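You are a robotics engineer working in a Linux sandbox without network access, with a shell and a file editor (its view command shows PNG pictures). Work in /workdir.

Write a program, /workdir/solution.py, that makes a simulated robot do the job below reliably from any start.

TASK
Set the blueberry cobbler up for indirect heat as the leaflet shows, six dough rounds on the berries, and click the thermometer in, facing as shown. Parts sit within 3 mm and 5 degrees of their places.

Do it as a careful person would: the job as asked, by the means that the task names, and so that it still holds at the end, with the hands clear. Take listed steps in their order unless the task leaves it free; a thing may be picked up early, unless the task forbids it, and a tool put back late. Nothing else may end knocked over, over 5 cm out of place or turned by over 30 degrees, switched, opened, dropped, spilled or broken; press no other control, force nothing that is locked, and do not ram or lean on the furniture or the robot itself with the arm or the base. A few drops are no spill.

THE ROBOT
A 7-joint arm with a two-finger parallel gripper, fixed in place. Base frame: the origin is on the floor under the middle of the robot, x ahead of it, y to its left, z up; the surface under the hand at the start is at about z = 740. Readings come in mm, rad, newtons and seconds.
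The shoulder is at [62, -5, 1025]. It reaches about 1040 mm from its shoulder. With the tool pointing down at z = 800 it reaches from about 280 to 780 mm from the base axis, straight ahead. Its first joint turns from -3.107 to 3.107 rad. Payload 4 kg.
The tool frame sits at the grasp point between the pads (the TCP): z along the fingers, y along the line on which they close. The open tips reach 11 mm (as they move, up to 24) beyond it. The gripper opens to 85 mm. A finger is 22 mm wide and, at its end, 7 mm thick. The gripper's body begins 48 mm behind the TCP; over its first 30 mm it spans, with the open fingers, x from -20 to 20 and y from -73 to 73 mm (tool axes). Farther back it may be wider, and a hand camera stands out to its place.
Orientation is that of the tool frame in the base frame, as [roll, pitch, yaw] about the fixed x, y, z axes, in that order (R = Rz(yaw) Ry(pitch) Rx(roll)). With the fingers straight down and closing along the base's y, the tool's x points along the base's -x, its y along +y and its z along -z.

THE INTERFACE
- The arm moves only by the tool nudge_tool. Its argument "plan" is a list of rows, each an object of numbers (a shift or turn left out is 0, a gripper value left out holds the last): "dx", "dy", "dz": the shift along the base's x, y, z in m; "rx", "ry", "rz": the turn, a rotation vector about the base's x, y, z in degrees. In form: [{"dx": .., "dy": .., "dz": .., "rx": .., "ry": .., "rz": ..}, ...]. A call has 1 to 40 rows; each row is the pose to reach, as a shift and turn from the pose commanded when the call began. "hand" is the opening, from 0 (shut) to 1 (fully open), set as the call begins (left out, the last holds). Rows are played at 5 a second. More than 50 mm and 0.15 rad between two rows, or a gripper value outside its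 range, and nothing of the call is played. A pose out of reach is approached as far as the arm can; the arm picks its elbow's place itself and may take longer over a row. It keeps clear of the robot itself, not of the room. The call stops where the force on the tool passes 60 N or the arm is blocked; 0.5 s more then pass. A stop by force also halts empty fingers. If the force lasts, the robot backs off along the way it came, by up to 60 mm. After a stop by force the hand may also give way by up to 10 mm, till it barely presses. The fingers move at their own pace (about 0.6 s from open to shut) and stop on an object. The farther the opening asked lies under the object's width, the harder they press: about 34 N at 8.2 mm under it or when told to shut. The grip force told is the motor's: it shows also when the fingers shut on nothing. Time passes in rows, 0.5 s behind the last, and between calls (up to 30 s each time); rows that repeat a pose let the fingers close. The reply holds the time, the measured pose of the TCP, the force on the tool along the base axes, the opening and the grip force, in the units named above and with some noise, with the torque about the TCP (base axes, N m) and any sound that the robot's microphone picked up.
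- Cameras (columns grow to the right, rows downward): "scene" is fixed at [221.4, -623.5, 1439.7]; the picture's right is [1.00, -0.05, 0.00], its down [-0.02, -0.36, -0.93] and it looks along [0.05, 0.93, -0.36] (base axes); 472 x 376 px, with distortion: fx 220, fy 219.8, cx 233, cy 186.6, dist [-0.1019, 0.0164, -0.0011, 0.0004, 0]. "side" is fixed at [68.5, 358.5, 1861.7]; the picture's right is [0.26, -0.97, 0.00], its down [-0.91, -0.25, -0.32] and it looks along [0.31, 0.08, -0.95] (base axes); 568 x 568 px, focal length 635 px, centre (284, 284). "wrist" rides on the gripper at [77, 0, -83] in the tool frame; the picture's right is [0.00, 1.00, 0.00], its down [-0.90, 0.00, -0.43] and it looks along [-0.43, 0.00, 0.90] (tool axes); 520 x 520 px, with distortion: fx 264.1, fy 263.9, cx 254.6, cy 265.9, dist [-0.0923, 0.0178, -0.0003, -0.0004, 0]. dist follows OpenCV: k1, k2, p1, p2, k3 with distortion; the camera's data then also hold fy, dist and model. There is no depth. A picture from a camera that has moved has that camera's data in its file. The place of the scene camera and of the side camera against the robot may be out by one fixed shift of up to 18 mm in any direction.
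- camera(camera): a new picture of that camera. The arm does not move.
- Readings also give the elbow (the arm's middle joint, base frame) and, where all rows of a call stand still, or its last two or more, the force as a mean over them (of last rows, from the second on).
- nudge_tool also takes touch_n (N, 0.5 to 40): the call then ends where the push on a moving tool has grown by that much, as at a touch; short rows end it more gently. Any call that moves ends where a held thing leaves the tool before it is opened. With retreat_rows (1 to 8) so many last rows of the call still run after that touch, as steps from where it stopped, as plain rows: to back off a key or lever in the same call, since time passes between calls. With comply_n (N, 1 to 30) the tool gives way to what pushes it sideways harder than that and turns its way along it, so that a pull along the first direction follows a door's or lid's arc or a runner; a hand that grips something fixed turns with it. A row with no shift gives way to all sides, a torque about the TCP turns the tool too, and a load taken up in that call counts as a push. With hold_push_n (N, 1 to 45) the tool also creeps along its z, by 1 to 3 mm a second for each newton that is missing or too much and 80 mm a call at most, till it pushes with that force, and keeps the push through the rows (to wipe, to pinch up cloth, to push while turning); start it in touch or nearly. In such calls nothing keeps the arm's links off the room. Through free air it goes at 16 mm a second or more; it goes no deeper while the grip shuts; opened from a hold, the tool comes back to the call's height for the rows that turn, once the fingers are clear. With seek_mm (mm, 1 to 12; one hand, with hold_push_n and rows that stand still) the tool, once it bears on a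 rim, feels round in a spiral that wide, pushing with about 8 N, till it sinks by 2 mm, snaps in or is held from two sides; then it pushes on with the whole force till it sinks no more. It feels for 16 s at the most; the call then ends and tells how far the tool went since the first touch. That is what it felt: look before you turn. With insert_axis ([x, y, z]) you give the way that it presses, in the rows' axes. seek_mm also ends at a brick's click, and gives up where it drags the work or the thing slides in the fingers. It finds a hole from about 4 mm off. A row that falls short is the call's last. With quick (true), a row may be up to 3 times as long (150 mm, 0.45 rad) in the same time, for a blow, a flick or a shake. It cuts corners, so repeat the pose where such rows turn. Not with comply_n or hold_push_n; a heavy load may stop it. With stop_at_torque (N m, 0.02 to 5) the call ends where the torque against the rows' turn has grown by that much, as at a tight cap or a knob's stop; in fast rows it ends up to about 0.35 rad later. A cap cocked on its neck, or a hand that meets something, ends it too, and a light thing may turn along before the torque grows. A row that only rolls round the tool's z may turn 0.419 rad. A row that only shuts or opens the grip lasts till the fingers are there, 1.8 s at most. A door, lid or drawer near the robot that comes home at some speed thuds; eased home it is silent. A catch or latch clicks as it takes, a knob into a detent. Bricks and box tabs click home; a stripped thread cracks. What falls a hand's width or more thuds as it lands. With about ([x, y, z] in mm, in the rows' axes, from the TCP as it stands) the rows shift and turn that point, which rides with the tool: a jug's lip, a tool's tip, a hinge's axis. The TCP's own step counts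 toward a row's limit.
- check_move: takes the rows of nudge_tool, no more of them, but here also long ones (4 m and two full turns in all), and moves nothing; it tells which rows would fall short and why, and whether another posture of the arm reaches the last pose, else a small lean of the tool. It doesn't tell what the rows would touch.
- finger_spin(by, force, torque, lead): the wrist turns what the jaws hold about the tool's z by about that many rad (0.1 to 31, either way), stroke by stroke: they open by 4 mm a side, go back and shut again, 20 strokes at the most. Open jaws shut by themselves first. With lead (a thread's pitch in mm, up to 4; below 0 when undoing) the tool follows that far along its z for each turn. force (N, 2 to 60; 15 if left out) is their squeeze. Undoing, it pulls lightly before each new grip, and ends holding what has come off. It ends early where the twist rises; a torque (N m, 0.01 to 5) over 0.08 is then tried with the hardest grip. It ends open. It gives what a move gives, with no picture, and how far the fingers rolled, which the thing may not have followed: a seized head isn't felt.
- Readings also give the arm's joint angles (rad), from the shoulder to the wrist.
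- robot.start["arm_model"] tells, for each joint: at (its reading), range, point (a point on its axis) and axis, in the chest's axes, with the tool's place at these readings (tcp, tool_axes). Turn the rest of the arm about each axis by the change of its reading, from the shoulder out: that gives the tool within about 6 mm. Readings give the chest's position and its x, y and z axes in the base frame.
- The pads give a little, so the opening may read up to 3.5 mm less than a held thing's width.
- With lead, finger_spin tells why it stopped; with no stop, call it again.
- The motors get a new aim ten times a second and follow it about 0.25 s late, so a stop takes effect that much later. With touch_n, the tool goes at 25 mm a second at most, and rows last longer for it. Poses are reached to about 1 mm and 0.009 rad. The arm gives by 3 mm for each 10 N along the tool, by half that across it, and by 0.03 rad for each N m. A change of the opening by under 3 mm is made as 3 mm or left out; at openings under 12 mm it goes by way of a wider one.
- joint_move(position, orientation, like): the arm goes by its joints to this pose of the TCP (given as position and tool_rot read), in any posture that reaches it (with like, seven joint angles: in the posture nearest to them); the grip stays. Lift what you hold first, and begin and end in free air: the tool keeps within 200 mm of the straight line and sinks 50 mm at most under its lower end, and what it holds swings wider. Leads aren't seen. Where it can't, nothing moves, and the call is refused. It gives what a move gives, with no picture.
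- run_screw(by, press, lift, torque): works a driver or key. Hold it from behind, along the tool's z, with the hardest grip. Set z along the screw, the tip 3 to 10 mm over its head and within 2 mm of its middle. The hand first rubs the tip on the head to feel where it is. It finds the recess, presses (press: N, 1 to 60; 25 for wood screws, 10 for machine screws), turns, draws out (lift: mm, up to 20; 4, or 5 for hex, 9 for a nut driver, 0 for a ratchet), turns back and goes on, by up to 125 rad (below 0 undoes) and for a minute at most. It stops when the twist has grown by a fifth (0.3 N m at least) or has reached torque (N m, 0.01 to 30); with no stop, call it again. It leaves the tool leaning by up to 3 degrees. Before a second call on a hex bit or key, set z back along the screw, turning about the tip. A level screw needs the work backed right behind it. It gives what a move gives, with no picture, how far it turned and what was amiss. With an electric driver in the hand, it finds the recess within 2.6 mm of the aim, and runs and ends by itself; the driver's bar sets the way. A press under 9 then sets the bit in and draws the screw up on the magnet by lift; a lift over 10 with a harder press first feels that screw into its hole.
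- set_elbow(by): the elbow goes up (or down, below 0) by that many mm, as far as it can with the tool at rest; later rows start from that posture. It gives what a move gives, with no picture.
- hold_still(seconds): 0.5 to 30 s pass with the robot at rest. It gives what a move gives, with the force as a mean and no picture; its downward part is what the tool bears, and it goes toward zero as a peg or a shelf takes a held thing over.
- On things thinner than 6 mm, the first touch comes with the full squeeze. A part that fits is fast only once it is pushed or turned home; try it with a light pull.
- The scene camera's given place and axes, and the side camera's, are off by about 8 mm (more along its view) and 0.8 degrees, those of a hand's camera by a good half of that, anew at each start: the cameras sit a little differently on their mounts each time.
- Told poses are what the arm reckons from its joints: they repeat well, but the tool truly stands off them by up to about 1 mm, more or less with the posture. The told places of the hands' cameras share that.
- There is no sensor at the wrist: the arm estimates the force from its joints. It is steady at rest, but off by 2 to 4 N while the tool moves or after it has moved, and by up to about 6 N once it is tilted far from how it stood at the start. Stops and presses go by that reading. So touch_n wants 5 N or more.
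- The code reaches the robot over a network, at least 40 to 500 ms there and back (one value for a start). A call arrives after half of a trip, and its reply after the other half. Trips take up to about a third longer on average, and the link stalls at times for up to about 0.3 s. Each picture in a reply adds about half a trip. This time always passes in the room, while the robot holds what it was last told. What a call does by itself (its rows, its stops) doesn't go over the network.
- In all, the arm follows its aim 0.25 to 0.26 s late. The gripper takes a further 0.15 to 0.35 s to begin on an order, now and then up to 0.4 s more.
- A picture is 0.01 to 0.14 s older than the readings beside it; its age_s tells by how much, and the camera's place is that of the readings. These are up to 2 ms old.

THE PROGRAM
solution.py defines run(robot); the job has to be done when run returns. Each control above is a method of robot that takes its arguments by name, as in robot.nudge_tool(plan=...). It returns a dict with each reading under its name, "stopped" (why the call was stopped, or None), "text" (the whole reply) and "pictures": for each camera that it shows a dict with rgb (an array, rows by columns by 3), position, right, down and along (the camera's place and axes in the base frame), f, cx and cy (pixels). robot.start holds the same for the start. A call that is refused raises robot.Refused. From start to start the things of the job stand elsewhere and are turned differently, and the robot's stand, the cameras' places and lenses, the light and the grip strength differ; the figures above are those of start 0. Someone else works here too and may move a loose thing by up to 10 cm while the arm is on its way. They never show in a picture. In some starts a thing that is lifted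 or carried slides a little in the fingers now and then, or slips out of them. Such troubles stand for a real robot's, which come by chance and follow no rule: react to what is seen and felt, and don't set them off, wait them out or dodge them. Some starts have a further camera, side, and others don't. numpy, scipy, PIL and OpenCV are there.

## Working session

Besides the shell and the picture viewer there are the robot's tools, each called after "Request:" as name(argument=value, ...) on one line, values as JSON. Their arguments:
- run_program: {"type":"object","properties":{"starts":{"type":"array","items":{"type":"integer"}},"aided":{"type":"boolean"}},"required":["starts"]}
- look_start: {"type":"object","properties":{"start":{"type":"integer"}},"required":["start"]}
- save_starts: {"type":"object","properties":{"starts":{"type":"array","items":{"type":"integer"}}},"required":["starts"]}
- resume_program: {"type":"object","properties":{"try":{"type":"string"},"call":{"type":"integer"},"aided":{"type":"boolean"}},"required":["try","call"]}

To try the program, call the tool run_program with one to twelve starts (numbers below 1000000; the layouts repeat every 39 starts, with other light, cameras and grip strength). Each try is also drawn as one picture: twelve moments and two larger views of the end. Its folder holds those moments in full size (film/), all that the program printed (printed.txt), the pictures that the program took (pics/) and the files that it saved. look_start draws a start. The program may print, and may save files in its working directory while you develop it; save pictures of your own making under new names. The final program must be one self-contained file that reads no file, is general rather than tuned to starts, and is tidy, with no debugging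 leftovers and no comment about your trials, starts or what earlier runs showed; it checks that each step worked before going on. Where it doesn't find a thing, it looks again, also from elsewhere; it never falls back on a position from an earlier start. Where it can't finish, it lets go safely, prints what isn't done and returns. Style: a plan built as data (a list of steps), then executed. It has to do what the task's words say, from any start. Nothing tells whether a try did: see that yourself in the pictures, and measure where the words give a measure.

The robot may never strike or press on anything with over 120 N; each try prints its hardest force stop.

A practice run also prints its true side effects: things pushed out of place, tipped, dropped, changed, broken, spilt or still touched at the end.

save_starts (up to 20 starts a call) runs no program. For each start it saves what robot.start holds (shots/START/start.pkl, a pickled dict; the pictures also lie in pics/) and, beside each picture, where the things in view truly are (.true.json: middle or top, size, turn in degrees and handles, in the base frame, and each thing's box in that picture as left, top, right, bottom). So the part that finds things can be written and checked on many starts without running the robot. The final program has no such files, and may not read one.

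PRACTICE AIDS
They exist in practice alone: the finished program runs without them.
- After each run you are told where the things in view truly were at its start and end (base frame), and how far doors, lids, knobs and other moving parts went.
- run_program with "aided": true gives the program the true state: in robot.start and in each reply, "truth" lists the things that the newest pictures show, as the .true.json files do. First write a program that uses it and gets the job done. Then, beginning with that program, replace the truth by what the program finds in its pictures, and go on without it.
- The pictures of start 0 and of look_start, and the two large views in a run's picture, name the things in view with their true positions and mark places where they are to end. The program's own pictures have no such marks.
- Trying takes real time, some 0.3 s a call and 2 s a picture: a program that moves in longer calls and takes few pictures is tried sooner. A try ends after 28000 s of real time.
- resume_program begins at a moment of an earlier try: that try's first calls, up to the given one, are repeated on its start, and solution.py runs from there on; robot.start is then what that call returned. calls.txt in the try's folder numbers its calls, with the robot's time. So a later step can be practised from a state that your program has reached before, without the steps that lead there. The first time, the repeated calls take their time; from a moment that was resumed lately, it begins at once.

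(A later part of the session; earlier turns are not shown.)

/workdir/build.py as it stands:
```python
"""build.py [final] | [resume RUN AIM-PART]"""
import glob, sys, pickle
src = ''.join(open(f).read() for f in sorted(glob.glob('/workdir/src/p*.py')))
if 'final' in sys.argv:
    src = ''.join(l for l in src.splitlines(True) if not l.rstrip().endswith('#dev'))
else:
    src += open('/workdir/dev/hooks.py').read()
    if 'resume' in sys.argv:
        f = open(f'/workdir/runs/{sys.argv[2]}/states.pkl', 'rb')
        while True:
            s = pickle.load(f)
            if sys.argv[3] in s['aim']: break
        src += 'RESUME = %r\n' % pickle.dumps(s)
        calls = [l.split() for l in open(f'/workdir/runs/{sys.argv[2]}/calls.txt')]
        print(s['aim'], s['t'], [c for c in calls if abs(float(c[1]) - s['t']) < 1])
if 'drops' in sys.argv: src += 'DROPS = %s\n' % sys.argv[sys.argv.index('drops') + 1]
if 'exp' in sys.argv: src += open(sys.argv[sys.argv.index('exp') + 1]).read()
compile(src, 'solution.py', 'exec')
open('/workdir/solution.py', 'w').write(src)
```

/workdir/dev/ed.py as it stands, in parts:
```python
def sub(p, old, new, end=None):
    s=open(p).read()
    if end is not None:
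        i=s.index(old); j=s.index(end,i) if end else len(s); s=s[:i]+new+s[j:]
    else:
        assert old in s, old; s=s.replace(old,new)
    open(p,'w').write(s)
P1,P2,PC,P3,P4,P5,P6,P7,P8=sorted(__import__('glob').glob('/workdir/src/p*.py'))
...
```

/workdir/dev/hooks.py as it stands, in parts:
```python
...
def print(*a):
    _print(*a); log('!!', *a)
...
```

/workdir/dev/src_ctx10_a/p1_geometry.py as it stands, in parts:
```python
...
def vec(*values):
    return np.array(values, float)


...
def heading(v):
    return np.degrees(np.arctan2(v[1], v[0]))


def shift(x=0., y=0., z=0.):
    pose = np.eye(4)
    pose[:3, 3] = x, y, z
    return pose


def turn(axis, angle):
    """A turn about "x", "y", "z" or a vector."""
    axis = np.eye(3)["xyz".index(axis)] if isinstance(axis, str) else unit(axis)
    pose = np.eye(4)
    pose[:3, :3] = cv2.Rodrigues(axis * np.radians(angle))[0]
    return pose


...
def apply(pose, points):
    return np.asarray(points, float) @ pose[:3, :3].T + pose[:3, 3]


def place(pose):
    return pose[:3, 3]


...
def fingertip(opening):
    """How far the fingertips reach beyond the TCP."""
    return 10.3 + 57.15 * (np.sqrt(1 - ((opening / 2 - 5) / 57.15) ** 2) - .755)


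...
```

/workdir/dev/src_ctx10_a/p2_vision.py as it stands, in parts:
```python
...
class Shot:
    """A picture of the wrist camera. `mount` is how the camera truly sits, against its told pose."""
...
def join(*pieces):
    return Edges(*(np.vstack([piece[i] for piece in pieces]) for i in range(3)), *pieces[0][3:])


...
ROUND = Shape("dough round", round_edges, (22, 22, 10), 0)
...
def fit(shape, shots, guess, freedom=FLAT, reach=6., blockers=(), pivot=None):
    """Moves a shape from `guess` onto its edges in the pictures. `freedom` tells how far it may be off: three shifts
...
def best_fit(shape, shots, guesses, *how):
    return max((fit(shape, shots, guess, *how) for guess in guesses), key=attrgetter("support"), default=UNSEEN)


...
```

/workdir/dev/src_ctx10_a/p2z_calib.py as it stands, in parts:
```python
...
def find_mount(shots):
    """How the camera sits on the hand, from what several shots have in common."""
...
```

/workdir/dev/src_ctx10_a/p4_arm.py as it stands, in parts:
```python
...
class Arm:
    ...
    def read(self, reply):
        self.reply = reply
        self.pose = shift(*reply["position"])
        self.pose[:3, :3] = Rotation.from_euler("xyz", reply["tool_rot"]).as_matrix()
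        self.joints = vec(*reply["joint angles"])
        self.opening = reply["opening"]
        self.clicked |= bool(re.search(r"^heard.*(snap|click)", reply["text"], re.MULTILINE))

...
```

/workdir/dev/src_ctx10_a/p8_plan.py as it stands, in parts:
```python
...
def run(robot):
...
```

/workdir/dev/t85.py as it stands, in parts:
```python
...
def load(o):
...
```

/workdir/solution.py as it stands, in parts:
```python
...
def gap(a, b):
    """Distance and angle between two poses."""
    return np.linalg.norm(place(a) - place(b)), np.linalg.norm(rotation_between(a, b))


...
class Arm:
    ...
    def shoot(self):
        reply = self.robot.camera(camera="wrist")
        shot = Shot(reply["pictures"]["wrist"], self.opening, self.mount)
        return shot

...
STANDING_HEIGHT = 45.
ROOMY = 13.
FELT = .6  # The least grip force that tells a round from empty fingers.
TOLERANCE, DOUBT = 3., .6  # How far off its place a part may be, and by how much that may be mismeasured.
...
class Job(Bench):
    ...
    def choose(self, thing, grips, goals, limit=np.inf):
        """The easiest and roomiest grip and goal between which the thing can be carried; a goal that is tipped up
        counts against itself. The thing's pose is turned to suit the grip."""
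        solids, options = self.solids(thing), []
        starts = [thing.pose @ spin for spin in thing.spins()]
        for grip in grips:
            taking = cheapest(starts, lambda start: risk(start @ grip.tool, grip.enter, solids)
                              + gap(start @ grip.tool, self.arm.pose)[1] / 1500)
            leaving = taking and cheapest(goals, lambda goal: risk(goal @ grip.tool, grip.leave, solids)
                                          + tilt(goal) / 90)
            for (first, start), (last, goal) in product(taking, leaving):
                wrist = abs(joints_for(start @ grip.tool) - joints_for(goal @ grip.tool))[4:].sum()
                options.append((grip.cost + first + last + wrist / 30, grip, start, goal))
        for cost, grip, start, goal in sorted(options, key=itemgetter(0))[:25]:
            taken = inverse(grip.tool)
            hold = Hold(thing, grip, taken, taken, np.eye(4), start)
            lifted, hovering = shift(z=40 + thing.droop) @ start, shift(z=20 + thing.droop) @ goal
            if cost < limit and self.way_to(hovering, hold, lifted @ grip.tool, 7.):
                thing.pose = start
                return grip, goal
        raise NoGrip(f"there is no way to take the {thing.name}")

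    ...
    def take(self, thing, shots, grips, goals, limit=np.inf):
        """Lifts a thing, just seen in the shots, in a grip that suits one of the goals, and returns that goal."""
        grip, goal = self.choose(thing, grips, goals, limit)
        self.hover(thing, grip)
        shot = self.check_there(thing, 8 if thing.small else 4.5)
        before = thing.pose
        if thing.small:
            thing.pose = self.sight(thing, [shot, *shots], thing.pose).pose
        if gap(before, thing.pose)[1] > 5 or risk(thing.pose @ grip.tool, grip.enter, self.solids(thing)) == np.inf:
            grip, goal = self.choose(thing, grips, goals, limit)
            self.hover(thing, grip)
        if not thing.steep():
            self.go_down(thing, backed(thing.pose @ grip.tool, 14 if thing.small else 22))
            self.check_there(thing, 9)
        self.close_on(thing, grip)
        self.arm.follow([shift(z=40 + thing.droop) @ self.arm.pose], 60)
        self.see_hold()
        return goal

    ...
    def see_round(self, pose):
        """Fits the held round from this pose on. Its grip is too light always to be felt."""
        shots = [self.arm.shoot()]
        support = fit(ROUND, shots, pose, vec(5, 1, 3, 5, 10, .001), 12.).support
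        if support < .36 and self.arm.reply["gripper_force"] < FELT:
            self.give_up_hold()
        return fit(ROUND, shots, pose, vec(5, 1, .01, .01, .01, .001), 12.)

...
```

View /workdir/dev/v2.png

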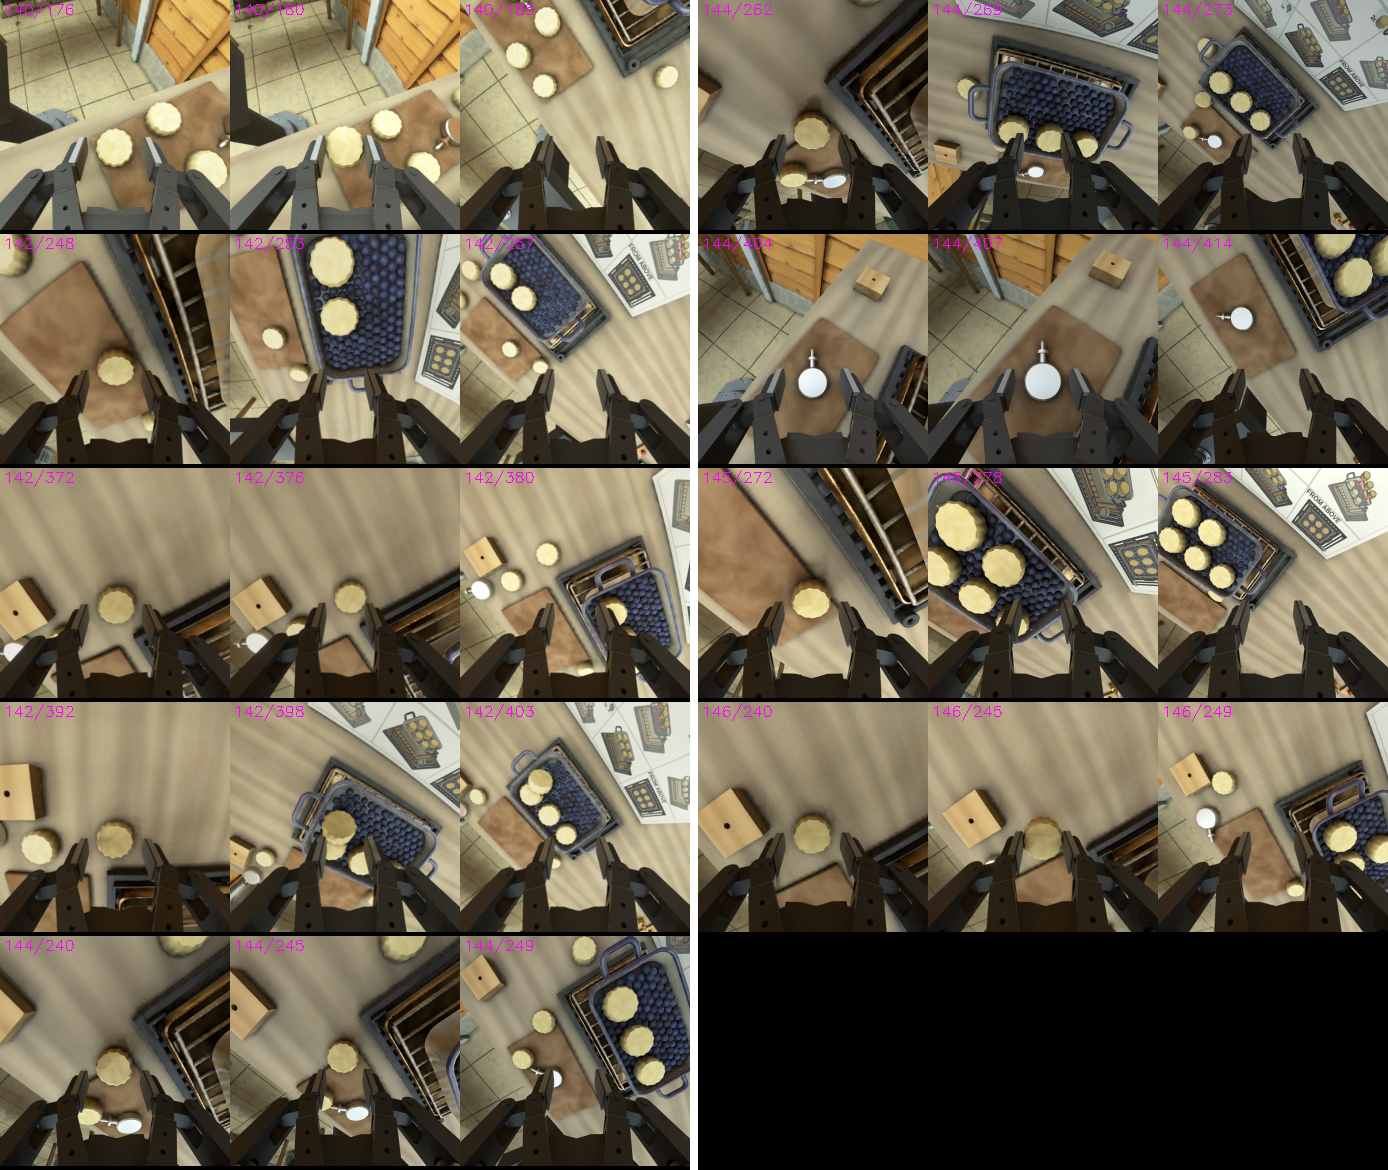

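```bash
cd /workdir && cat > dev/t93.py <<'EOF'
"""after-lift pictures of rounds in unaided runs: support in the fingers / where it lay"""
import pickle,glob,sys,os,json
log=lambda *a:None
exec(''.join(open(f).read() for f in sorted(glob.glob('/workdir/src/p[1-7]*.py'))))
dev_seek=dev_truth=dev_inspect=lambda *a:None
np.set_printoptions(precision=1,suppress=True,linewidth=200)
def pic_of(f):
    j=json.load(open(f[:-4]+'.json')); j['rgb']=cv2.imread(f)[...,::-1]; return j
def one(run):
    fs=sorted(glob.glob(run+'/pics/*_wrist.png'))[1:]; P=[pic_of(f) for f in fs]; N=[int(os.path.basename(f)[:3]) for f in fs]
    T=[Shot(p,85,None).tool for p in P]; out=[]; mount=None
    for i in range(2,len(P)):
        d=place(T[i])-place(T[i-1]); e=place(T[i-1])-place(T[i-2])
        if not(abs(d[2]-26)<3.5 and np.hypot(*d[:2])<4 and abs(e[2]+36)<4 and N[i]<N[-1]-45 and N[i]>110): continue
        if mount is None: mount=find_mount([Shot(p,85.2,None) for p in P[:9]])
        a=Shot(P[i-1],58,mount); b=Shot(P[i],41.5,mount)
        tip=apply(shift(z=-14)@T[i-1],(0,0,fingertip(42)))
        o=best_fit(ROUND,[a],[shift(*tip+(x,y,-2)) for x in(-5,0,5) for y in(-5,0,5)],vec(10,10,.5,3,3,.001),8.)
        if o.support<.3: continue
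        held=shift(z=40)@o.pose
        held=shift(*place(held))@turn('z',heading(T[i][:3,1])-90)
        out.append(dict(run=run[-12:],n=N[i],a=a,b=b,origin=o.pose,held=held,before=o.support))
    return out
if __name__=='__main__':
    from multiprocessing import Pool
    with Pool(4) as p: R=sum(p.map(one,sorted(sum((glob.glob('/workdir/runs/'+k+'*') for k in sys.argv[1:]),[]))),[])
    pickle.dump(R,open('/workdir/dev/lifts.pkl','wb'))
    for r in R:
        h=fit(ROUND,[r['b']],r['held'],vec(5,1,3,5,10,.001),12.); l=fit(ROUND,[r['b']],r['origin'],vec(10,10,1,3,3,.001),12.)
        print(r['run'],r['n'],'before %.2f  in hand %.2f  where it lay %.2f'%(r['before'],h.support,l.support),place(h.pose)-place(r['held']),place(l.pose)-place(r['origin']))
EOF
OMP_NUM_THREADS=1 OPENBLAS_NUM_THREADS=1 timeout 560 python3 dev/t93.py 047 051 054 055; grep -c "isn't in the fingers" runs/0{43,44,45,46,47,48,49,50,51,52,53}*/printed.txt | grep -v ':0'
```

```text
051_start110 247 before 0.71  in hand 0.53  where it lay 0.06 [-0.4 -0.9 -1. ] [-2.7 -4.7  0. ]
051_start110 387 before 0.54  in hand 0.33  where it lay 0.15 [-0.2 -0.2  0.7] [-5.6 -2.2 -0. ]
051_start111 338 before 0.41  in hand 0.49  where it lay 0.09 [-0.6 -1.2 -1.8] [-2.2  1.6 -0. ]
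051_start111 434 before 0.33  in hand 0.57  where it lay 0.12 [2.  3.8 5.3] [ -0.5 -10.9  -0.1]
051_start112 194 before 0.76  in hand 0.59  where it lay 0.04 [0.3 0.2 0. ] [0.7 1.7 0. ]
051_start112 288 before 0.62  in hand 0.63  where it lay 0.09 [-0.3 -1.8 -0.9] [-0.3 -0.5 -0. ]
051_start112 343 before 0.93  in hand 0.71  where it lay 0.22 [-0.9 -0.3 -0.9] [1. 3. 0.]
051_start113 335 before 0.51  in hand 0.43  where it lay 0.25 [-1.7  1.8  1.7] [-2.9  2.8 -0.2]
051_start114 334 before 0.69  in hand 0.99  where it lay 0.19 [ 0.6 -0.6 -1.9] [-1.9 -0.1  0. ]
051_start115 251 before 0.58  in hand 0.53  where it lay 0.06 [-0.7  0.6 -1.8] [ 0.2 -5.8  0. ]
051_start116 323 before 0.34  in hand 0.43  where it lay 0.04 [ 0.3 -0.4 -1.2] [-3.1 -1.6  0. ]
051_start117 396 before 0.42  in hand 0.38  where it lay 0.35 [-0.7  0.7 -1.9] [-1.6 -1.4 -0. ]
051_start118 202 before 0.52  in hand 0.42  where it lay 0.03 [-0.  -0.3 -0.9] [-8.3 -4.6 -0.4]
054_start129 277 before 0.78  in hand 0.50  where it lay 0.19 [ 0.1 -0.1 -1. ] [-2.4 -3.5 -0.1]
054_start131 126 before 0.51  in hand 0.33  where it lay 0.07 [-0.  -0.2 -1.6] [-4.5  1.  -0. ]
054_start131 280 before 0.54  in hand 0.78  where it lay 0.19 [2.2 0.4 3.8] [-6.7 -1.3  0.5]
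054_start132 229 before 0.60  in hand 0.53  where it lay 0.07 [-0.3  1.  -1.5] [-4.1  4.9 -0.1]
054_start132 333 before 0.54  in hand 0.52  where it lay 0.00 [0.3 0.9 1. ] [-0.7 -0.   0.1]
054_start133 160 before 0.67  in hand 0.47  where it lay 0.02 [-0.3 -0.5 -1.1] [-5.   1.  -0.2]
054_start133 289 before 0.61  in hand 0.36  where it lay 0.17 [ 5.5 -0.9 -4.1] [10.9 -5.   0. ]
054_start135 276 before 0.60  in hand 0.62  where it lay 0.08 [-1.1 -0.8 -2.3] [-1.   3.8  0.1]
054_start135 304 before 0.36  in hand 0.30  where it lay 0.15 [ 0.8 -0.3 -1.1] [ 1.3 -3.8  0. ]
054_start136 199 before 0.64  in hand 0.33  where it lay 0.29 [-1.7 -1.1 -4. ] [-12.1  -5.    0.1]
054_start138 270 before 0.76  in hand 0.59  where it lay 0.25 [-0.1  0.1 -0.8] [-7.3 -0.8 -0. ]
054_start138 321 before 1.00  in hand 0.93  where it lay 0.21 [-0.2  0.3 -0.8] [2.5 0.5 0. ]
055_start139 325 before 0.53  in hand 0.47  where it lay 0.07 [-0.6 -1.4 -1.4] [-4.5  1.2  0.1]
055_start140 180 before 0.60  in hand 0.22  where it lay 0.29 [-2.4  1.1 -0. ] [-0.1  0.2 -0. ]
055_start140 202 before 0.74  in hand 0.53  where it lay 0.22 [-0.1 -0.9 -1.7] [-4.7 -3.2 -0.2]
055_start140 259 before 0.66  in hand 0.42  where it lay 0.29 [-0.1 -0.4 -2.9] [ -4.9 -10.2  -0. ]
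055_start140 284 before 0.73  in hand 0.54  where it lay 0.24 [ 0.8  0.  -0.9] [-8.1 -0.6 -0. ]
055_start140 360 before 0.59  in hand 0.63  where it lay 0.09 [ 0.4 -1.2 -1.2] [-1.3  1.9 -0.3]
055_start142 223 before 0.63  in hand 0.65  where it lay 0.28 [ 0.1  0.9 -2.4] [-0.8 -2.7  0. ]
055_start142 376 before 0.62  in hand 0.08  where it lay 0.74 [ 2.7 -1.5 -0.3] [-2.9 -8.3  0.1]
055_start142 509 before 0.77  in hand 0.59  where it lay 0.31 [ 0.3  0.  -2.1] [-4.9 -2.8 -0. ]
055_start142 535 before 0.39  in hand 0.24  where it lay 0.06 [0.3 0.  0.1] [-3.6  4.7 -0.1]
055_start143 284 before 0.80  in hand 0.84  where it lay 0.24 [ 1.3  0.5 -4.4] [-0.2  1.3 -0. ]
055_start144 245 before 0.50  in hand 0.08  where it lay 0.59 [-0.1 -0.  -0.1] [-0.4  2.  -0.2]
055_start145 417 before 0.52  in hand 1.00  where it lay 0.19 [-0.6  0.6 -5. ] [-1.9  1.2  0. ]
055_start146 245 before 0.57  in hand 0.23  where it lay 0.28 [-2.  -3.6 -1.2] [-4.7 -9.9 -0.1]
055_start146 324 before 0.63  in hand 0.47  where it lay 0.01 [ 0.7 -1.2  1.2] [ 3.8  0.5 -0. ]
runs/043_start27/printed.txt:2
runs/043_start32/printed.txt:1
runs/043_start57/printed.txt:1
runs/043_start62/printed.txt:1
runs/043_start64/printed.txt:1
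runs/044_start57/printed.txt:1
runs/044_start64/printed.txt:1
runs/045_start60/printed.txt:1
runs/045_start66/printed.txt:2
runs/046_start69/printed.txt:5
runs/046_start70/printed.txt:5
runs/046_start71/printed.txt:6
runs/046_start72/printed.txt:4
runs/047_start74/printed.txt:1
runs/047_start80/printed.txt:1
runs/048_start83/printed.txt:3
runs/048_start88/printed.txt:2
runs/048_start89/printed.txt:1
runs/048_start90/printed.txt:1
runs/048_start91/printed.txt:1
runs/049_start95/printed.txt:1
runs/049_start97/printed.txt:1
runs/049_start98/printed.txt:1
runs/050_start107/printed.txt:2
runs/050_start95/printed.txt:2
runs/051_start109/printed.txt:1
runs/051_start110/printed.txt:1
runs/051_start111/printed.txt:3
runs/051_start112/printed.txt:2
runs/051_start117/printed.txt:1
runs/052_start109/printed.txt:3
runs/053_start124/printed.txt:1
runs/053_start128/printed.txt:2
```

```bash
cd /workdir && grep -n -A12 "def see_round" src/p7*.py; cat dev/ed.py
```

```text
165:    def see_round(self, pose):
166-        """Fits the held round from this pose on. Its grip is too light always to be felt."""
167-        shots = [self.arm.shoot()]
168-        support = fit(ROUND, shots, pose, vec(5, 1, 3, 5, 10, .001), 12.).support
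169-        log("  #%d round" % DEV["n"], support, self.arm.opening, self.arm.reply["gripper_force"], true_of(self.hold.thing, pose))  #dev
170-        if support < .36 and self.arm.reply["gripper_force"] < FELT:
171-            self.give_up_hold()
172-        return fit(ROUND, shots, pose, vec(5, 1, .01, .01, .01, .001), 12.)
173-
174-    def see_hold(self):
175-        """Checks that the thing is still held, and measures how it has sagged, slid and pitched in the fingers."""
176-        self.feel_hold()
177-        thing, taken, offset = self.hold.thing, self.hold.taken, self.hold.offset
def sub(p, old, new, end=None):
    s=open(p).read()
    if end is not None:
        i=s.index(old); j=s.index(end,i) if end else len(s); s=s[:i]+new+s[j:]
    else:
        assert old in s, old; s=s.replace(old,new)
    open(p,'w').write(s)
P1,P2,PC,P3,P4,P5,P6,P7,P8=sorted(__import__('glob').glob('/workdir/src/p*.py'))
HK='/workdir/dev/hooks.py'
```

```bash
cd /workdir && python3 - <<'EOF'
exec(open('dev/ed.py').read())
sub(P7,'''        """Fits the held round from this pose on. Its grip is too light always to be felt."""
        shots = [self.arm.shoot()]
''','''        """Fits the held round from this pose on. Its grip is too light always to be felt. It shows poorly against the
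        table, so once just lifted it counts as held unless it shows better where it lay."""
        shots, origin, least = [self.arm.shoot()], self.hold.origin, .36
        if gap(pose, shift(z=LIFT) @ origin)[0] < 10:
            least = max(.15, fit(ROUND, shots, origin, vec(10, 10, 1, 3, 3, .001), 12.).support - .2)
''')
sub(P7,'if support < .36 and self.arm.reply["gripper_force"] < FELT:','if support < least and self.arm.reply["gripper_force"] < FELT:')
sub(P7,'shift(z=40 + thing.droop) @ start','shift(z=LIFT + thing.droop) @ start')
sub(P7,'shift(z=40 + thing.droop) @ self.arm.pose','shift(z=LIFT + thing.droop) @ self.arm.pose')
sub(P7,'ROOMY = 13.\n','LIFT = 40.\nROOMY = 13.\n')
EOF
python3 build.py final && python3 dev/lint.py; diff dev/final_054.py solution.py
cat > dev/t94.py <<'EOF'
exec(open('/workdir/dev/t93.py').read().split("if __name__")[0])
import types
R=pickle.load(open('/workdir/dev/lifts.pkl','rb'))
class Lost(Exception): pass
def lost(): raise Lost
import importlib.util
for name in ('dev/final_054.py','solution.py'):
    sp=importlib.util.spec_from_file_location('m','/workdir/'+name); m=importlib.util.module_from_spec(sp); sp.loader.exec_module(m)
    out=[]
    for r in R:
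        job=types.SimpleNamespace(arm=types.SimpleNamespace(shoot=lambda:r['b'],reply={'gripper_force':0.}),hold=types.SimpleNamespace(origin=r['origin']),give_up_hold=lost)
        try: m.Job.see_round(job,r['held'])
        except Lost: out.append(f"{r['run'][-3:]}/{r['n']}")
    print(name,'calls lost:',out)
EOF
python3 dev/t94.py
```

```text
1282a1283
> LIFT = 40.
1356c1357
<             lifted, hovering = shift(z=40 + thing.droop) @ start, shift(z=20 + thing.droop) @ goal
---
>             lifted, hovering = shift(z=LIFT + thing.droop) @ start, shift(z=20 + thing.droop) @ goal
1408c1409
<         self.arm.follow([shift(z=40 + thing.droop) @ self.arm.pose], 60)
---
>         self.arm.follow([shift(z=LIFT + thing.droop) @ self.arm.pose], 60)
1425,1426c1426,1430
<         """Fits the held round from this pose on. Its grip is too light always to be felt."""
<         shots = [self.arm.shoot()]
---
>         """Fits the held round from this pose on. Its grip is too light always to be felt. It shows poorly against the
>         table, so once just lifted it counts as held unless it shows better where it lay."""
>         shots, origin, least = [self.arm.shoot()], self.hold.origin, .36
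>         if gap(pose, shift(z=LIFT) @ origin)[0] < 10:
>             least = max(.15, fit(ROUND, shots, origin, vec(10, 10, 1, 3, 3, .001), 12.).support - .2)
1428c1432
<         if support < .36 and self.arm.reply["gripper_force"] < FELT:
---
>         if support < least and self.arm.reply["gripper_force"] < FELT:
dev/final_054.py calls lost: ['110/387', '131/126', '135/304', '136/199', '140/180', '142/376', '142/535', '144/245', '146/245']
solution.py calls lost: ['142/376', '144/245']
```

```bash
cd /workdir && cp solution.py dev/final_056.py
```

```text
(no output)
```

Request:
run_program(starts=[149,150,151,152,153,154,155,156,157,158], aided=false)

```text
start 149: the program ran to its end; ended at 1061 s after 461 calls; force stops 0; side effects: cb round3 on the floor; picture: runs/056_start149/film.png
truly, at the start (base frame, mm): iron baking grate middle [485.0, -447.0, 757.0], turned -178.0 degrees; heat shield middle [765.0, -419.0, 750.0], turned 107.0 degrees; wire trivet middle [120.0, -510.0, 755.0], turned -42.0 degrees; blueberry dish middle [237.0, -244.0, 766.0], turned 179.0 degrees; dough round middle [624.0, -207.0, 758.0], turned -53.0 degrees; dough round middle [513.0, -186.0, 758.0], turned 36.0 degrees; dough round middle [438.0, -209.0, 758.0], turned -136.0 degrees; dough round middle [595.0, -298.0, 758.0], turned 155.0 degrees; dough round middle [511.0, -259.0, 758.0], turned -74.0 degrees; dough round middle [436.0, -283.0, 758.0], turned -67.0 degrees; grate thermometer middle [795.0, -204.0, 748.0], turned 35.0 degrees; floured board middle [513.0, -249.0, 744.0], turned 178.0 degrees; wooden block middle [745.0, -231.0, 751.0], turned 164.0 degrees
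truly, at the end (base frame, mm): iron baking grate middle [485.0, -447.0, 757.0], turned -178.0 degrees; heat shield middle [501.0, -445.0, 767.0], turned -178.0 degrees; wire trivet middle [500.0, -446.0, 776.0], turned 2.0 degrees; blueberry dish middle [500.0, -447.0, 817.0], turned 3.0 degrees; dough round middle [497.0, -420.0, 835.0], turned -112.0 degrees; dough round middle [443.0, -421.0, 835.0], turned 17.0 degrees; dough round middle [555.0, -472.0, 835.0], turned 122.0 degrees; dough round middle [513.0, 159.0, 10.0], turned 65.0 degrees; dough round middle [555.0, -417.0, 835.0], turned -79.0 degrees; dough round middle [500.0, -475.0, 835.0], turned -102.0 degrees; grate thermometer middle [795.0, -204.0, 748.0], turned 35.0 degrees; leaflet middle [495.0, -678.0, 873.0], turned -179.0 degrees; floured board middle [513.0, -249.0, 744.0], turned 178.0 degrees; wooden block middle [745.0, -231.0, 751.0], turned 164.0 degrees
Trouble with the back right dough round: the dough round isn't in the fingers.
Trouble with the back right dough round: the dough round isn't to be found.
Trouble with the back right dough round: the dough round isn't to be found.
Trouble with the back right dough round: the dough round isn't to be found.
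Trouble with the back right dough round: the dough round isn't to be found.
Trouble with the back right dough round: the dough round isn't to be found.
Trouble with the back right dough round: the dough round isn't to be found.
Trouble with the back right dough round: the dough round isn't to be found.
Not done: the back right dough round; a look over the six rounds; the thermometer clicked in, facing the front; the last look over the cobbler.

start 150: the program ran to its end; ended at 585 s after 305 calls; force stops 0; side effects: none; picture: runs/056_start150/film.png
truly, at the start (base frame, mm): iron baking grate middle [493.0, 437.0, 757.0], turned -87.0 degrees; heat shield middle [476.0, 747.0, 750.0], turned 177.0 degrees; wire trivet middle [621.0, 52.0, 755.0], turned -28.0 degrees; blueberry dish middle [294.0, 151.0, 766.0], turned -87.0 degrees; dough round middle [218.0, 520.0, 756.0], turned 1.0 degrees; dough round middle [320.0, 323.0, 756.0], turned -99.0 degrees; dough round middle [226.0, 343.0, 757.0], turned -119.0 degrees; dough round middle [239.0, 607.0, 750.0], turned 13.0 degrees; dough round middle [330.0, 445.0, 758.0], turned 4.0 degrees; dough round middle [432.0, 191.0, 750.0], turned 66.0 degrees; grate thermometer middle [324.0, 563.0, 754.0], turned 151.0 degrees; floured board middle [293.0, 444.0, 744.0], turned -88.0 degrees
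truly, at the end (base frame, mm): iron baking grate middle [493.0, 437.0, 757.0], turned -87.0 degrees; heat shield middle [494.0, 450.0, 767.0], turned 93.0 degrees; wire trivet middle [493.0, 450.0, 776.0], turned -87.0 degrees; blueberry dish middle [492.0, 451.0, 817.0], turned 93.0 degrees; dough round middle [520.0, 452.0, 835.0], turned -30.0 degrees; dough round middle [468.0, 393.0, 835.0], turned -100.0 degrees; dough round middle [460.0, 505.0, 835.0], turned 168.0 degrees; dough round middle [524.0, 397.0, 835.0], turned -14.0 degrees; dough round middle [517.0, 509.0, 835.0], turned -8.0 degrees; dough round middle [464.0, 449.0, 835.0], turned 55.0 degrees; grate thermometer middle [423.0, 302.0, 798.0], turned -87.0 degrees; floured board middle [293.0, 444.0, 744.0], turned -88.0 degrees; leaflet middle [724.0, 464.0, 873.0], turned -89.0 degrees; wooden block middle [275.0, 685.0, 751.0], turned -90.0 degrees
Trouble with the dish on the trivet: the dish isn't where it was.
Done.

start 151: the program ran to its end; ended at 593 s after 317 calls; force stops 0; side effects: none; picture: runs/056_start151/film.png
truly, at the start (base frame, mm): iron baking grate middle [556.0, 425.0, 757.0], turned -90.0 degrees; heat shield middle [540.0, 724.0, 750.0], turned 0.0 degrees; wire trivet middle [626.0, 45.0, 755.0], turned -173.0 degrees; blueberry dish middle [346.0, 117.0, 766.0], turned -84.0 degrees; dough round middle [308.0, 472.0, 758.0], turned -95.0 degrees; dough round middle [372.0, 608.0, 750.0], turned -176.0 degrees; dough round middle [381.0, 392.0, 758.0], turned -161.0 degrees; dough round middle [382.0, 466.0, 758.0], turned -26.0 degrees; dough round middle [496.0, 213.0, 750.0], turned 148.0 degrees; dough round middle [293.0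, 402.0, 758.0], turned -166.0 degrees; grate thermometer middle [357.0, 818.0, 748.0], turned 80.0 degrees; floured board middle [338.0, 393.0, 744.0], turned -95.0 degrees; wooden block middle [325.0, 685.0, 751.0], turned -90.0 degrees
truly, at the end (base frame, mm): iron baking grate middle [556.0, 425.0, 757.0], turned -90.0 degrees; heat shield middle [556.0, 439.0, 767.0], turned -90.0 degrees; wire trivet middle [555.0, 439.0, 776.0], turned -90.0 degrees; blueberry dish middle [554.0, 439.0, 817.0], turned 90.0 degrees; dough round middle [582.0, 496.0, 835.0], turned -109.0 degrees; dough round middle [583.0, 440.0, 835.0], turned 132.0 degrees; dough round middle [527.0, 383.0, 835.0], turned -131.0 degrees; dough round middle [526.0, 495.0, 835.0], turned -33.0 degrees; dough round middle [527.0, 438.0, 835.0], turned 132.0 degrees; dough round middle [582.0, 383.0, 835.0], turned 172.0 degrees; grate thermometer middle [478.0, 294.0, 798.0], turned -90.0 degrees; floured board middle [338.0, 393.0, 744.0], turned -95.0 degrees; leaflet middle [784.0, 498.0, 873.0], turned -90.0 degrees; wooden block middle [325.0, 685.0, 751.0], turned -90.0 degrees
Trouble with the heat shield on the grate: the heat shield isn't where it was.
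Done.

start 152: the program ran to its end; ended at 561 s after 303 calls; force stops 0; side effects: none; picture: runs/056_start152/film.png
truly, at the start (base frame, mm): iron baking grate middle [494.0, 422.0, 757.0], turned 84.0 degrees; heat shield middle [493.0, 724.0, 750.0], turned 4.0 degrees; wire trivet middle [525.0, 131.0, 755.0], turned -96.0 degrees; blueberry dish middle [317.0, 27.0, 766.0], turned 101.0 degrees; dough round middle [317.0, 345.0, 758.0], turned -25.0 degrees; dough round middle [325.0, 837.0, 750.0], turned -174.0 degrees; dough round middle [242.0, 364.0, 758.0], turned -113.0 degrees; dough round middle [289.0, 591.0, 750.0], turned -51.0 degrees; dough round middle [330.0, 413.0, 758.0], turned 5.0 degrees; dough round middle [274.0, 239.0, 750.0], turned -137.0 degrees; grate thermometer middle [238.0, 422.0, 756.0], turned 36.0 degrees; floured board middle [293.0, 411.0, 744.0], turned -87.0 degrees; leaflet middle [761.0, 452.0, 873.0], turned -85.0 degrees
truly, at the end (base frame, mm): iron baking grate middle [494.0, 422.0, 757.0], turned 84.0 degrees; heat shield middle [491.0, 410.0, 767.0], turned 84.0 degrees; wire trivet middle [492.0, 410.0, 776.0], turned -96.0 degrees; blueberry dish middle [492.0, 409.0, 817.0], turned -97.0 degrees; dough round middle [458.0, 357.0, 835.0], turned -40.0 degrees; dough round middle [520.0, 406.0, 835.0], turned 113.0 degrees; dough round middle [471.0, 468.0, 835.0], turned -142.0 degrees; dough round middle [526.0, 462.0, 835.0], turned -82.0 degrees; dough round middle [465.0, 413.0, 835.0], turned -47.0 degrees; dough round middle [514.0, 350.0, 835.0], turned -130.0 degrees; grate thermometer middle [585.0, 544.0, 798.0], turned 84.0 degrees; floured board middle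 [293.0, 411.0, 744.0], turned -87.0 degrees; leaflet middle [761.0, 452.0, 873.0], turned -85.0 degrees; wooden block middle [275.0, 685.0, 751.0], turned -90.0 degrees
Done.

start 153: the program ran to its end; ended at 760 s after 407 calls; force stops 0; side effects: none; picture: runs/056_start153/film.png
truly, at the start (base frame, mm): iron baking grate middle [516.0, -443.0, 757.0], turned -179.0 degrees; heat shield middle [803.0, -411.0, 750.0], turned 179.0 degrees; wire trivet middle [157.0, -461.0, 755.0], turned -7.0 degrees; blueberry dish middle [237.0, -260.0, 766.0], turned -180.0 degrees; dough round middle [624.0, -203.0, 758.0], turned -179.0 degrees; dough round middle [541.0, -163.0, 755.0], turned -64.0 degrees; dough round middle [423.0, -151.0, 750.0], turned 157.0 degrees; dough round middle [645.0, -268.0, 758.0], turned 143.0 degrees; dough round middle [704.0, -192.0, 750.0], turned 24.0 degrees; dough round middle [463.0, -265.0, 758.0], turned -101.0 degrees; grate thermometer middle [892.0, -244.0, 748.0], turned -39.0 degrees
truly, at the end (base frame, mm): iron baking grate middle [516.0, -443.0, 757.0], turned -179.0 degrees; heat shield middle [531.0, -441.0, 767.0], turned -179.0 degrees; wire trivet middle [531.0, -442.0, 776.0], turned 1.0 degrees; blueberry dish middle [530.0, -442.0, 817.0], turned 2.0 degrees; dough round middle [476.0, -470.0, 835.0], turned 150.0 degrees; dough round middle [472.0, -414.0, 835.0], turned -161.0 degrees; dough round middle [529.0, -414.0, 835.0], turned 107.0 degrees; dough round middle [588.0, -469.0, 835.0], turned 127.0 degrees; dough round middle [531.0, -470.0, 835.0], turned -34.0 degrees; dough round middle [584.0, -411.0, 835.0], turned -134.0 degrees; grate thermometer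 middle [383.0, -366.0, 798.0], turned -179.0 degrees; floured board middle [549.0, -240.0, 744.0], turned -179.0 degrees; leaflet middle [541.0, -688.0, 873.0], turned 177.0 degrees; wooden block middle [785.0, -225.0, 751.0], turned -180.0 degrees
Trouble with the heat shield on the grate: the heat shield isn't where it was.
Trouble with the front right dough round: the dough round isn't in the fingers.
Done.

start 154: the program ran to its end; ended at 672 s after 334 calls; force stops 0; side effects: none; picture: runs/056_start154/film.png
truly, at the start (base frame, mm): iron baking grate middle [523.0, -423.0, 757.0], turned -179.0 degrees; heat shield middle [827.0, -486.0, 750.0], turned -93.0 degrees; wire trivet middle [98.0, -585.0, 755.0], turned -89.0 degrees; blueberry dish middle [143.0, -268.0, 766.0], turned 179.0 degrees; dough round middle [638.0, -194.0, 754.0], turned -108.0 degrees; dough round middle [555.0, -168.0, 755.0], turned -48.0 degrees; dough round middle [259.0, -425.0, 750.0], turned -54.0 degrees; dough round middle [719.0, -326.0, 750.0], turned 0.0 degrees; dough round middle [505.0, -280.0, 758.0], turned -88.0 degrees; dough round middle [429.0, -280.0, 758.0], turned -65.0 degrees; grate thermometer middle [831.0, -274.0, 748.0], turned -140.0 degrees; gas valve middle [-100.0, -435.0, 764.0], turned -146.0 degrees; gas valve middle [-100.0, -365.0, 764.0], turned -163.0 degrees; gas valve middle [-100.0, -295.0, 764.0], turned 180.0 degrees
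truly, at the end (base frame, mm): iron baking grate middle [523.0, -423.0, 757.0], turned -179.0 degrees; heat shield middle [537.0, -424.0, 767.0], turned -179.0 degrees; wire trivet middle [538.0, -423.0, 776.0], turned 1.0 degrees; blueberry dish middle [538.0, -423.0, 817.0], turned 1.0 degrees; dough round middle [482.0, -395.0, 835.0], turned -136.0 degrees; dough round middle [594.0, -393.0, 835.0], turned -88.0 degrees; dough round middle [538.0, -395.0, 835.0], turned -70.0 degrees; dough round middle [539.0, -451.0, 835.0], turned -50.0 degrees; dough round middle [483.0, -450.0, 835.0], turned -79.0 degrees; dough round middle [596.0, -449.0, 835.0], turned -18.0 degrees; grate thermometer middle [391.0, -347.0, 798.0], turned -179.0 degrees; floured board middle [505.0, -243.0, 744.0], turned 180.0 degrees; wooden block middle [735.0, -225.0, 751.0], turned -180.0 degrees; leaflet middle [503.0, -670.0, 873.0], turned 180.0 degrees
Trouble with the trivet in the shield: the trivet isn't where it was.
Trouble with the dish on the trivet: the dish isn't in the fingers.
Trouble with the thermometer clicked in, facing the front: the thermometer isn't in the fingers.
Done.

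start 155: the program ran to its end; ended at 749 s after 423 calls; force stops 0; side effects: none; picture: runs/056_start155/film.png
truly, at the start (base frame, mm): iron baking grate middle [480.0, 435.0, 757.0], turned -90.0 degrees; heat shield middle [455.0, 704.0, 750.0], turned -166.0 degrees; wire trivet middle [566.0, 102.0, 755.0], turned -172.0 degrees; blueberry dish middle [307.0, 69.0, 766.0], turned 91.0 degrees; dough round middle [241.0, 614.0, 750.0], turned -176.0 degrees; dough round middle [236.0, 491.0, 758.0], turned -158.0 degrees; dough round middle [315.0, 369.0, 758.0], turned 174.0 degrees; dough round middle [305.0, 438.0, 758.0], turned 73.0 degrees; dough round middle [221.0, 369.0, 756.0], turned -10.0 degrees; dough round middle [291.0, 238.0, 750.0], turned 174.0 degrees; grate thermometer middle [332.0, 565.0, 755.0], turned 31.0 degrees; gas valve middle [485.0, -150.0, 764.0], turned -56.0 degrees; gas valve middle [415.0, -150.0, 764.0], turned -73.0 degrees
truly, at the end (base frame, mm): iron baking grate middle [480.0, 435.0, 757.0], turned -90.0 degrees; heat shield middle [480.0, 448.0, 767.0], turned -90.0 degrees; wire trivet middle [482.0, 448.0, 776.0], turned -90.0 degrees; blueberry dish middle [480.0, 449.0, 817.0], turned -90.0 degrees; dough round middle [507.0, 392.0, 835.0], turned 154.0 degrees; dough round middle [453.0, 393.0, 835.0], turned 179.0 degrees; dough round middle [507.0, 448.0, 835.0], turned 129.0 degrees; dough round middle [507.0, 504.0, 835.0], turned 141.0 degrees; dough round middle [454.0, 505.0, 835.0], turned -106.0 degrees; dough round middle [452.0, 447.0, 835.0], turned 167.0 degrees; grate thermometer middle [402.0, 304.0, 798.0], turned -90.0 degrees; floured board middle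 [293.0, 455.0, 744.0], turned -90.0 degrees; leaflet middle [742.0, 476.0, 873.0], turned -100.0 degrees; wooden block middle [275.0, 685.0, 751.0], turned -90.0 degrees
Done.

start 156: the program ran to its end; ended at 558 s after 295 calls; force stops 0; side effects: none; picture: runs/056_start156/film.png
truly, at the start (base frame, mm): iron baking grate middle [545.0, 508.0, 757.0], turned -91.0 degrees; heat shield middle [521.0, 812.0, 750.0], turned 176.0 degrees; wire trivet middle [638.0, 142.0, 755.0], turned -156.0 degrees; blueberry dish middle [369.0, 182.0, 766.0], turned -77.0 degrees; dough round middle [288.0, 606.0, 758.0], turned 1.0 degrees; dough round middle [308.0, 491.0, 758.0], turned -68.0 degrees; dough round middle [307.0, 415.0, 758.0], turned -45.0 degrees; dough round middle [388.0, 617.0, 755.0], turned 38.0 degrees; dough round middle [382.0, 491.0, 758.0], turned 1.0 degrees; dough round middle [381.0, 415.0, 758.0], turned 24.0 degrees; grate thermometer middle [289.0, 696.0, 748.0], turned -92.0 degrees; gas valve middle [535.0, -100.0, 764.0], turned -56.0 degrees; gas valve middle [465.0, -100.0, 764.0], turned -73.0 degrees; gas valve middle [395.0, -100.0, 764.0], turned -90.0 degrees; sealing washer middle [523.0, -185.0, 762.0], turned -90.0 degrees; sealing washer middle [465.0, -185.0, 762.0], turned -90.0 degrees
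truly, at the end (base frame, mm): iron baking grate middle [545.0, 508.0, 757.0], turned -91.0 degrees; heat shield middle [547.0, 522.0, 767.0], turned 89.0 degrees; wire trivet middle [546.0, 522.0, 776.0], turned -91.0 degrees; blueberry dish middle [546.0, 523.0, 817.0], turned 89.0 degrees; dough round middle [518.0, 523.0, 835.0], turned -60.0 degrees; dough round middle [574.0, 522.0, 835.0], turned -106.0 degrees; dough round middle [573.0, 466.0, 835.0], turned -60.0 degrees; dough round middle [519.0, 580.0, 835.0], turned 24.0 degrees; dough round middle [517.0, 467.0, 835.0], turned 38.0 degrees; dough round middle [576.0, 578.0, 835.0], turned 77.0 degrees; grate thermometer middle [465.0, 378.0, 798.0], turned -91.0 degrees; floured board middle [345.0, 491.0, 744.0], turned -91.0 degrees; leaflet middle [772.0, 498.0, 873.0], turned -93.0 degrees; wooden block middle [325.0, 736.0, 751.0], turned -90.0 degrees
Done.

start 157: the program ran to its end; ended at 575 s after 338 calls; force stops 0; side effects: none; picture: runs/056_start157/film.png
truly, at the start (base frame, mm): iron baking grate middle [547.0, 419.0, 757.0], turned -88.0 degrees; heat shield middle [535.0, 743.0, 750.0], turned 102.0 degrees; wire trivet middle [596.0, 60.0, 755.0], turned 16.0 degrees; blueberry dish middle [358.0, 108.0, 766.0], turned -84.0 degrees; dough round middle [302.0, 572.0, 754.0], turned 134.0 degrees; dough round middle [489.0, 207.0, 750.0], turned -22.0 degrees; dough round middle [323.0, 341.0, 758.0], turned 121.0 degrees; dough round middle [342.0, 777.0, 750.0], turned 153.0 degrees; dough round middle [388.0, 507.0, 758.0], turned -54.0 degrees; dough round middle [586.0, 215.0, 750.0], turned -46.0 degrees; grate thermometer middle [394.0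, 569.0, 752.0], turned 6.0 degrees; floured board middle [341.0, 439.0, 744.0], turned -92.0 degrees; wooden block middle [325.0, 685.0, 751.0], turned -90.0 degrees
truly, at the end (base frame, mm): iron baking grate middle [547.0, 419.0, 757.0], turned -88.0 degrees; heat shield middle [548.0, 435.0, 767.0], turned 92.0 degrees; wire trivet middle [548.0, 435.0, 776.0], turned 92.0 degrees; blueberry dish middle [547.0, 433.0, 817.0], turned 92.0 degrees; dough round middle [517.0, 489.0, 835.0], turned 108.0 degrees; dough round middle [521.0, 376.0, 835.0], turned -5.0 degrees; dough round middle [520.0, 431.0, 835.0], turned 80.0 degrees; dough round middle [576.0, 434.0, 835.0], turned 94.0 degrees; dough round middle [577.0, 378.0, 835.0], turned -75.0 degrees; dough round middle [573.0, 490.0, 835.0], turned -21.0 degrees; grate thermometer middle [474.0, 286.0, 798.0], turned -88.0 degrees; floured board middle [341.0, 439.0, 744.0], turned -92.0 degrees; leaflet middle [797.0, 416.0, 873.0], turned -98.0 degrees; wooden block middle [325.0, 685.0, 751.0], turned -90.0 degrees
Trouble with the trivet in the shield: the trivet isn't where it was.
Trouble with the front middle dough round: the dough round isn't in the fingers.
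Done.

start 158: the program ran to its end; ended at 559 s after 309 calls; force stops 0; side effects: none; picture: runs/056_start158/film.png
truly, at the start (base frame, mm): iron baking grate middle [497.0, 439.0, 757.0], turned -92.0 degrees; heat shield middle [477.0, 698.0, 750.0], turned 0.0 degrees; wire trivet middle [508.0, 102.0, 755.0], turned -86.0 degrees; blueberry dish middle [315.0, 121.0, 766.0], turned -76.0 degrees; dough round middle [245.0, 613.0, 750.0], turned 101.0 degrees; dough round middle [228.0, 446.0, 758.0], turned 12.0 degrees; dough round middle [250.0, 365.0, 758.0], turned -44.0 degrees; dough round middle [321.0, 509.0, 758.0], turned 98.0 degrees; dough round middle [324.0, 441.0, 758.0], turned 2.0 degrees; dough round middle [327.0, 318.0, 756.0], turned 55.0 degrees; grate thermometer middle [288.0, 808.0, 748.0], turned 145.0 degrees; floured board middle [287.0, 441.0, 744.0], turned -90.0 degrees; wooden block middle [275.0, 685.0, 751.0], turned -90.0 degrees
truly, at the end (base frame, mm): iron baking grate middle [497.0, 439.0, 757.0], turned -92.0 degrees; heat shield middle [496.0, 454.0, 767.0], turned 88.0 degrees; wire trivet middle [497.0, 454.0, 776.0], turned -92.0 degrees; blueberry dish middle [496.0, 454.0, 817.0], turned 88.0 degrees; dough round middle [522.0, 397.0, 835.0], turned 69.0 degrees; dough round middle [470.0, 511.0, 835.0], turned -13.0 degrees; dough round middle [466.0, 399.0, 835.0], turned -58.0 degrees; dough round middle [526.0, 510.0, 835.0], turned 80.0 degrees; dough round middle [524.0, 453.0, 835.0], turned -51.0 degrees; dough round middle [469.0, 454.0, 835.0], turned -5.0 degrees; grate thermometer middle [414.0, 311.0, 798.0], turned -92.0 degrees; floured board middle [287.0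, 441.0, 744.0], turned -90.0 degrees; leaflet middle [747.0, 448.0, 873.0], turned -80.0 degrees; wooden block middle [275.0, 685.0, 751.0], turned -90.0 degrees
Trouble with the trivet in the shield: the trivet isn't in the fingers.
Done.
```

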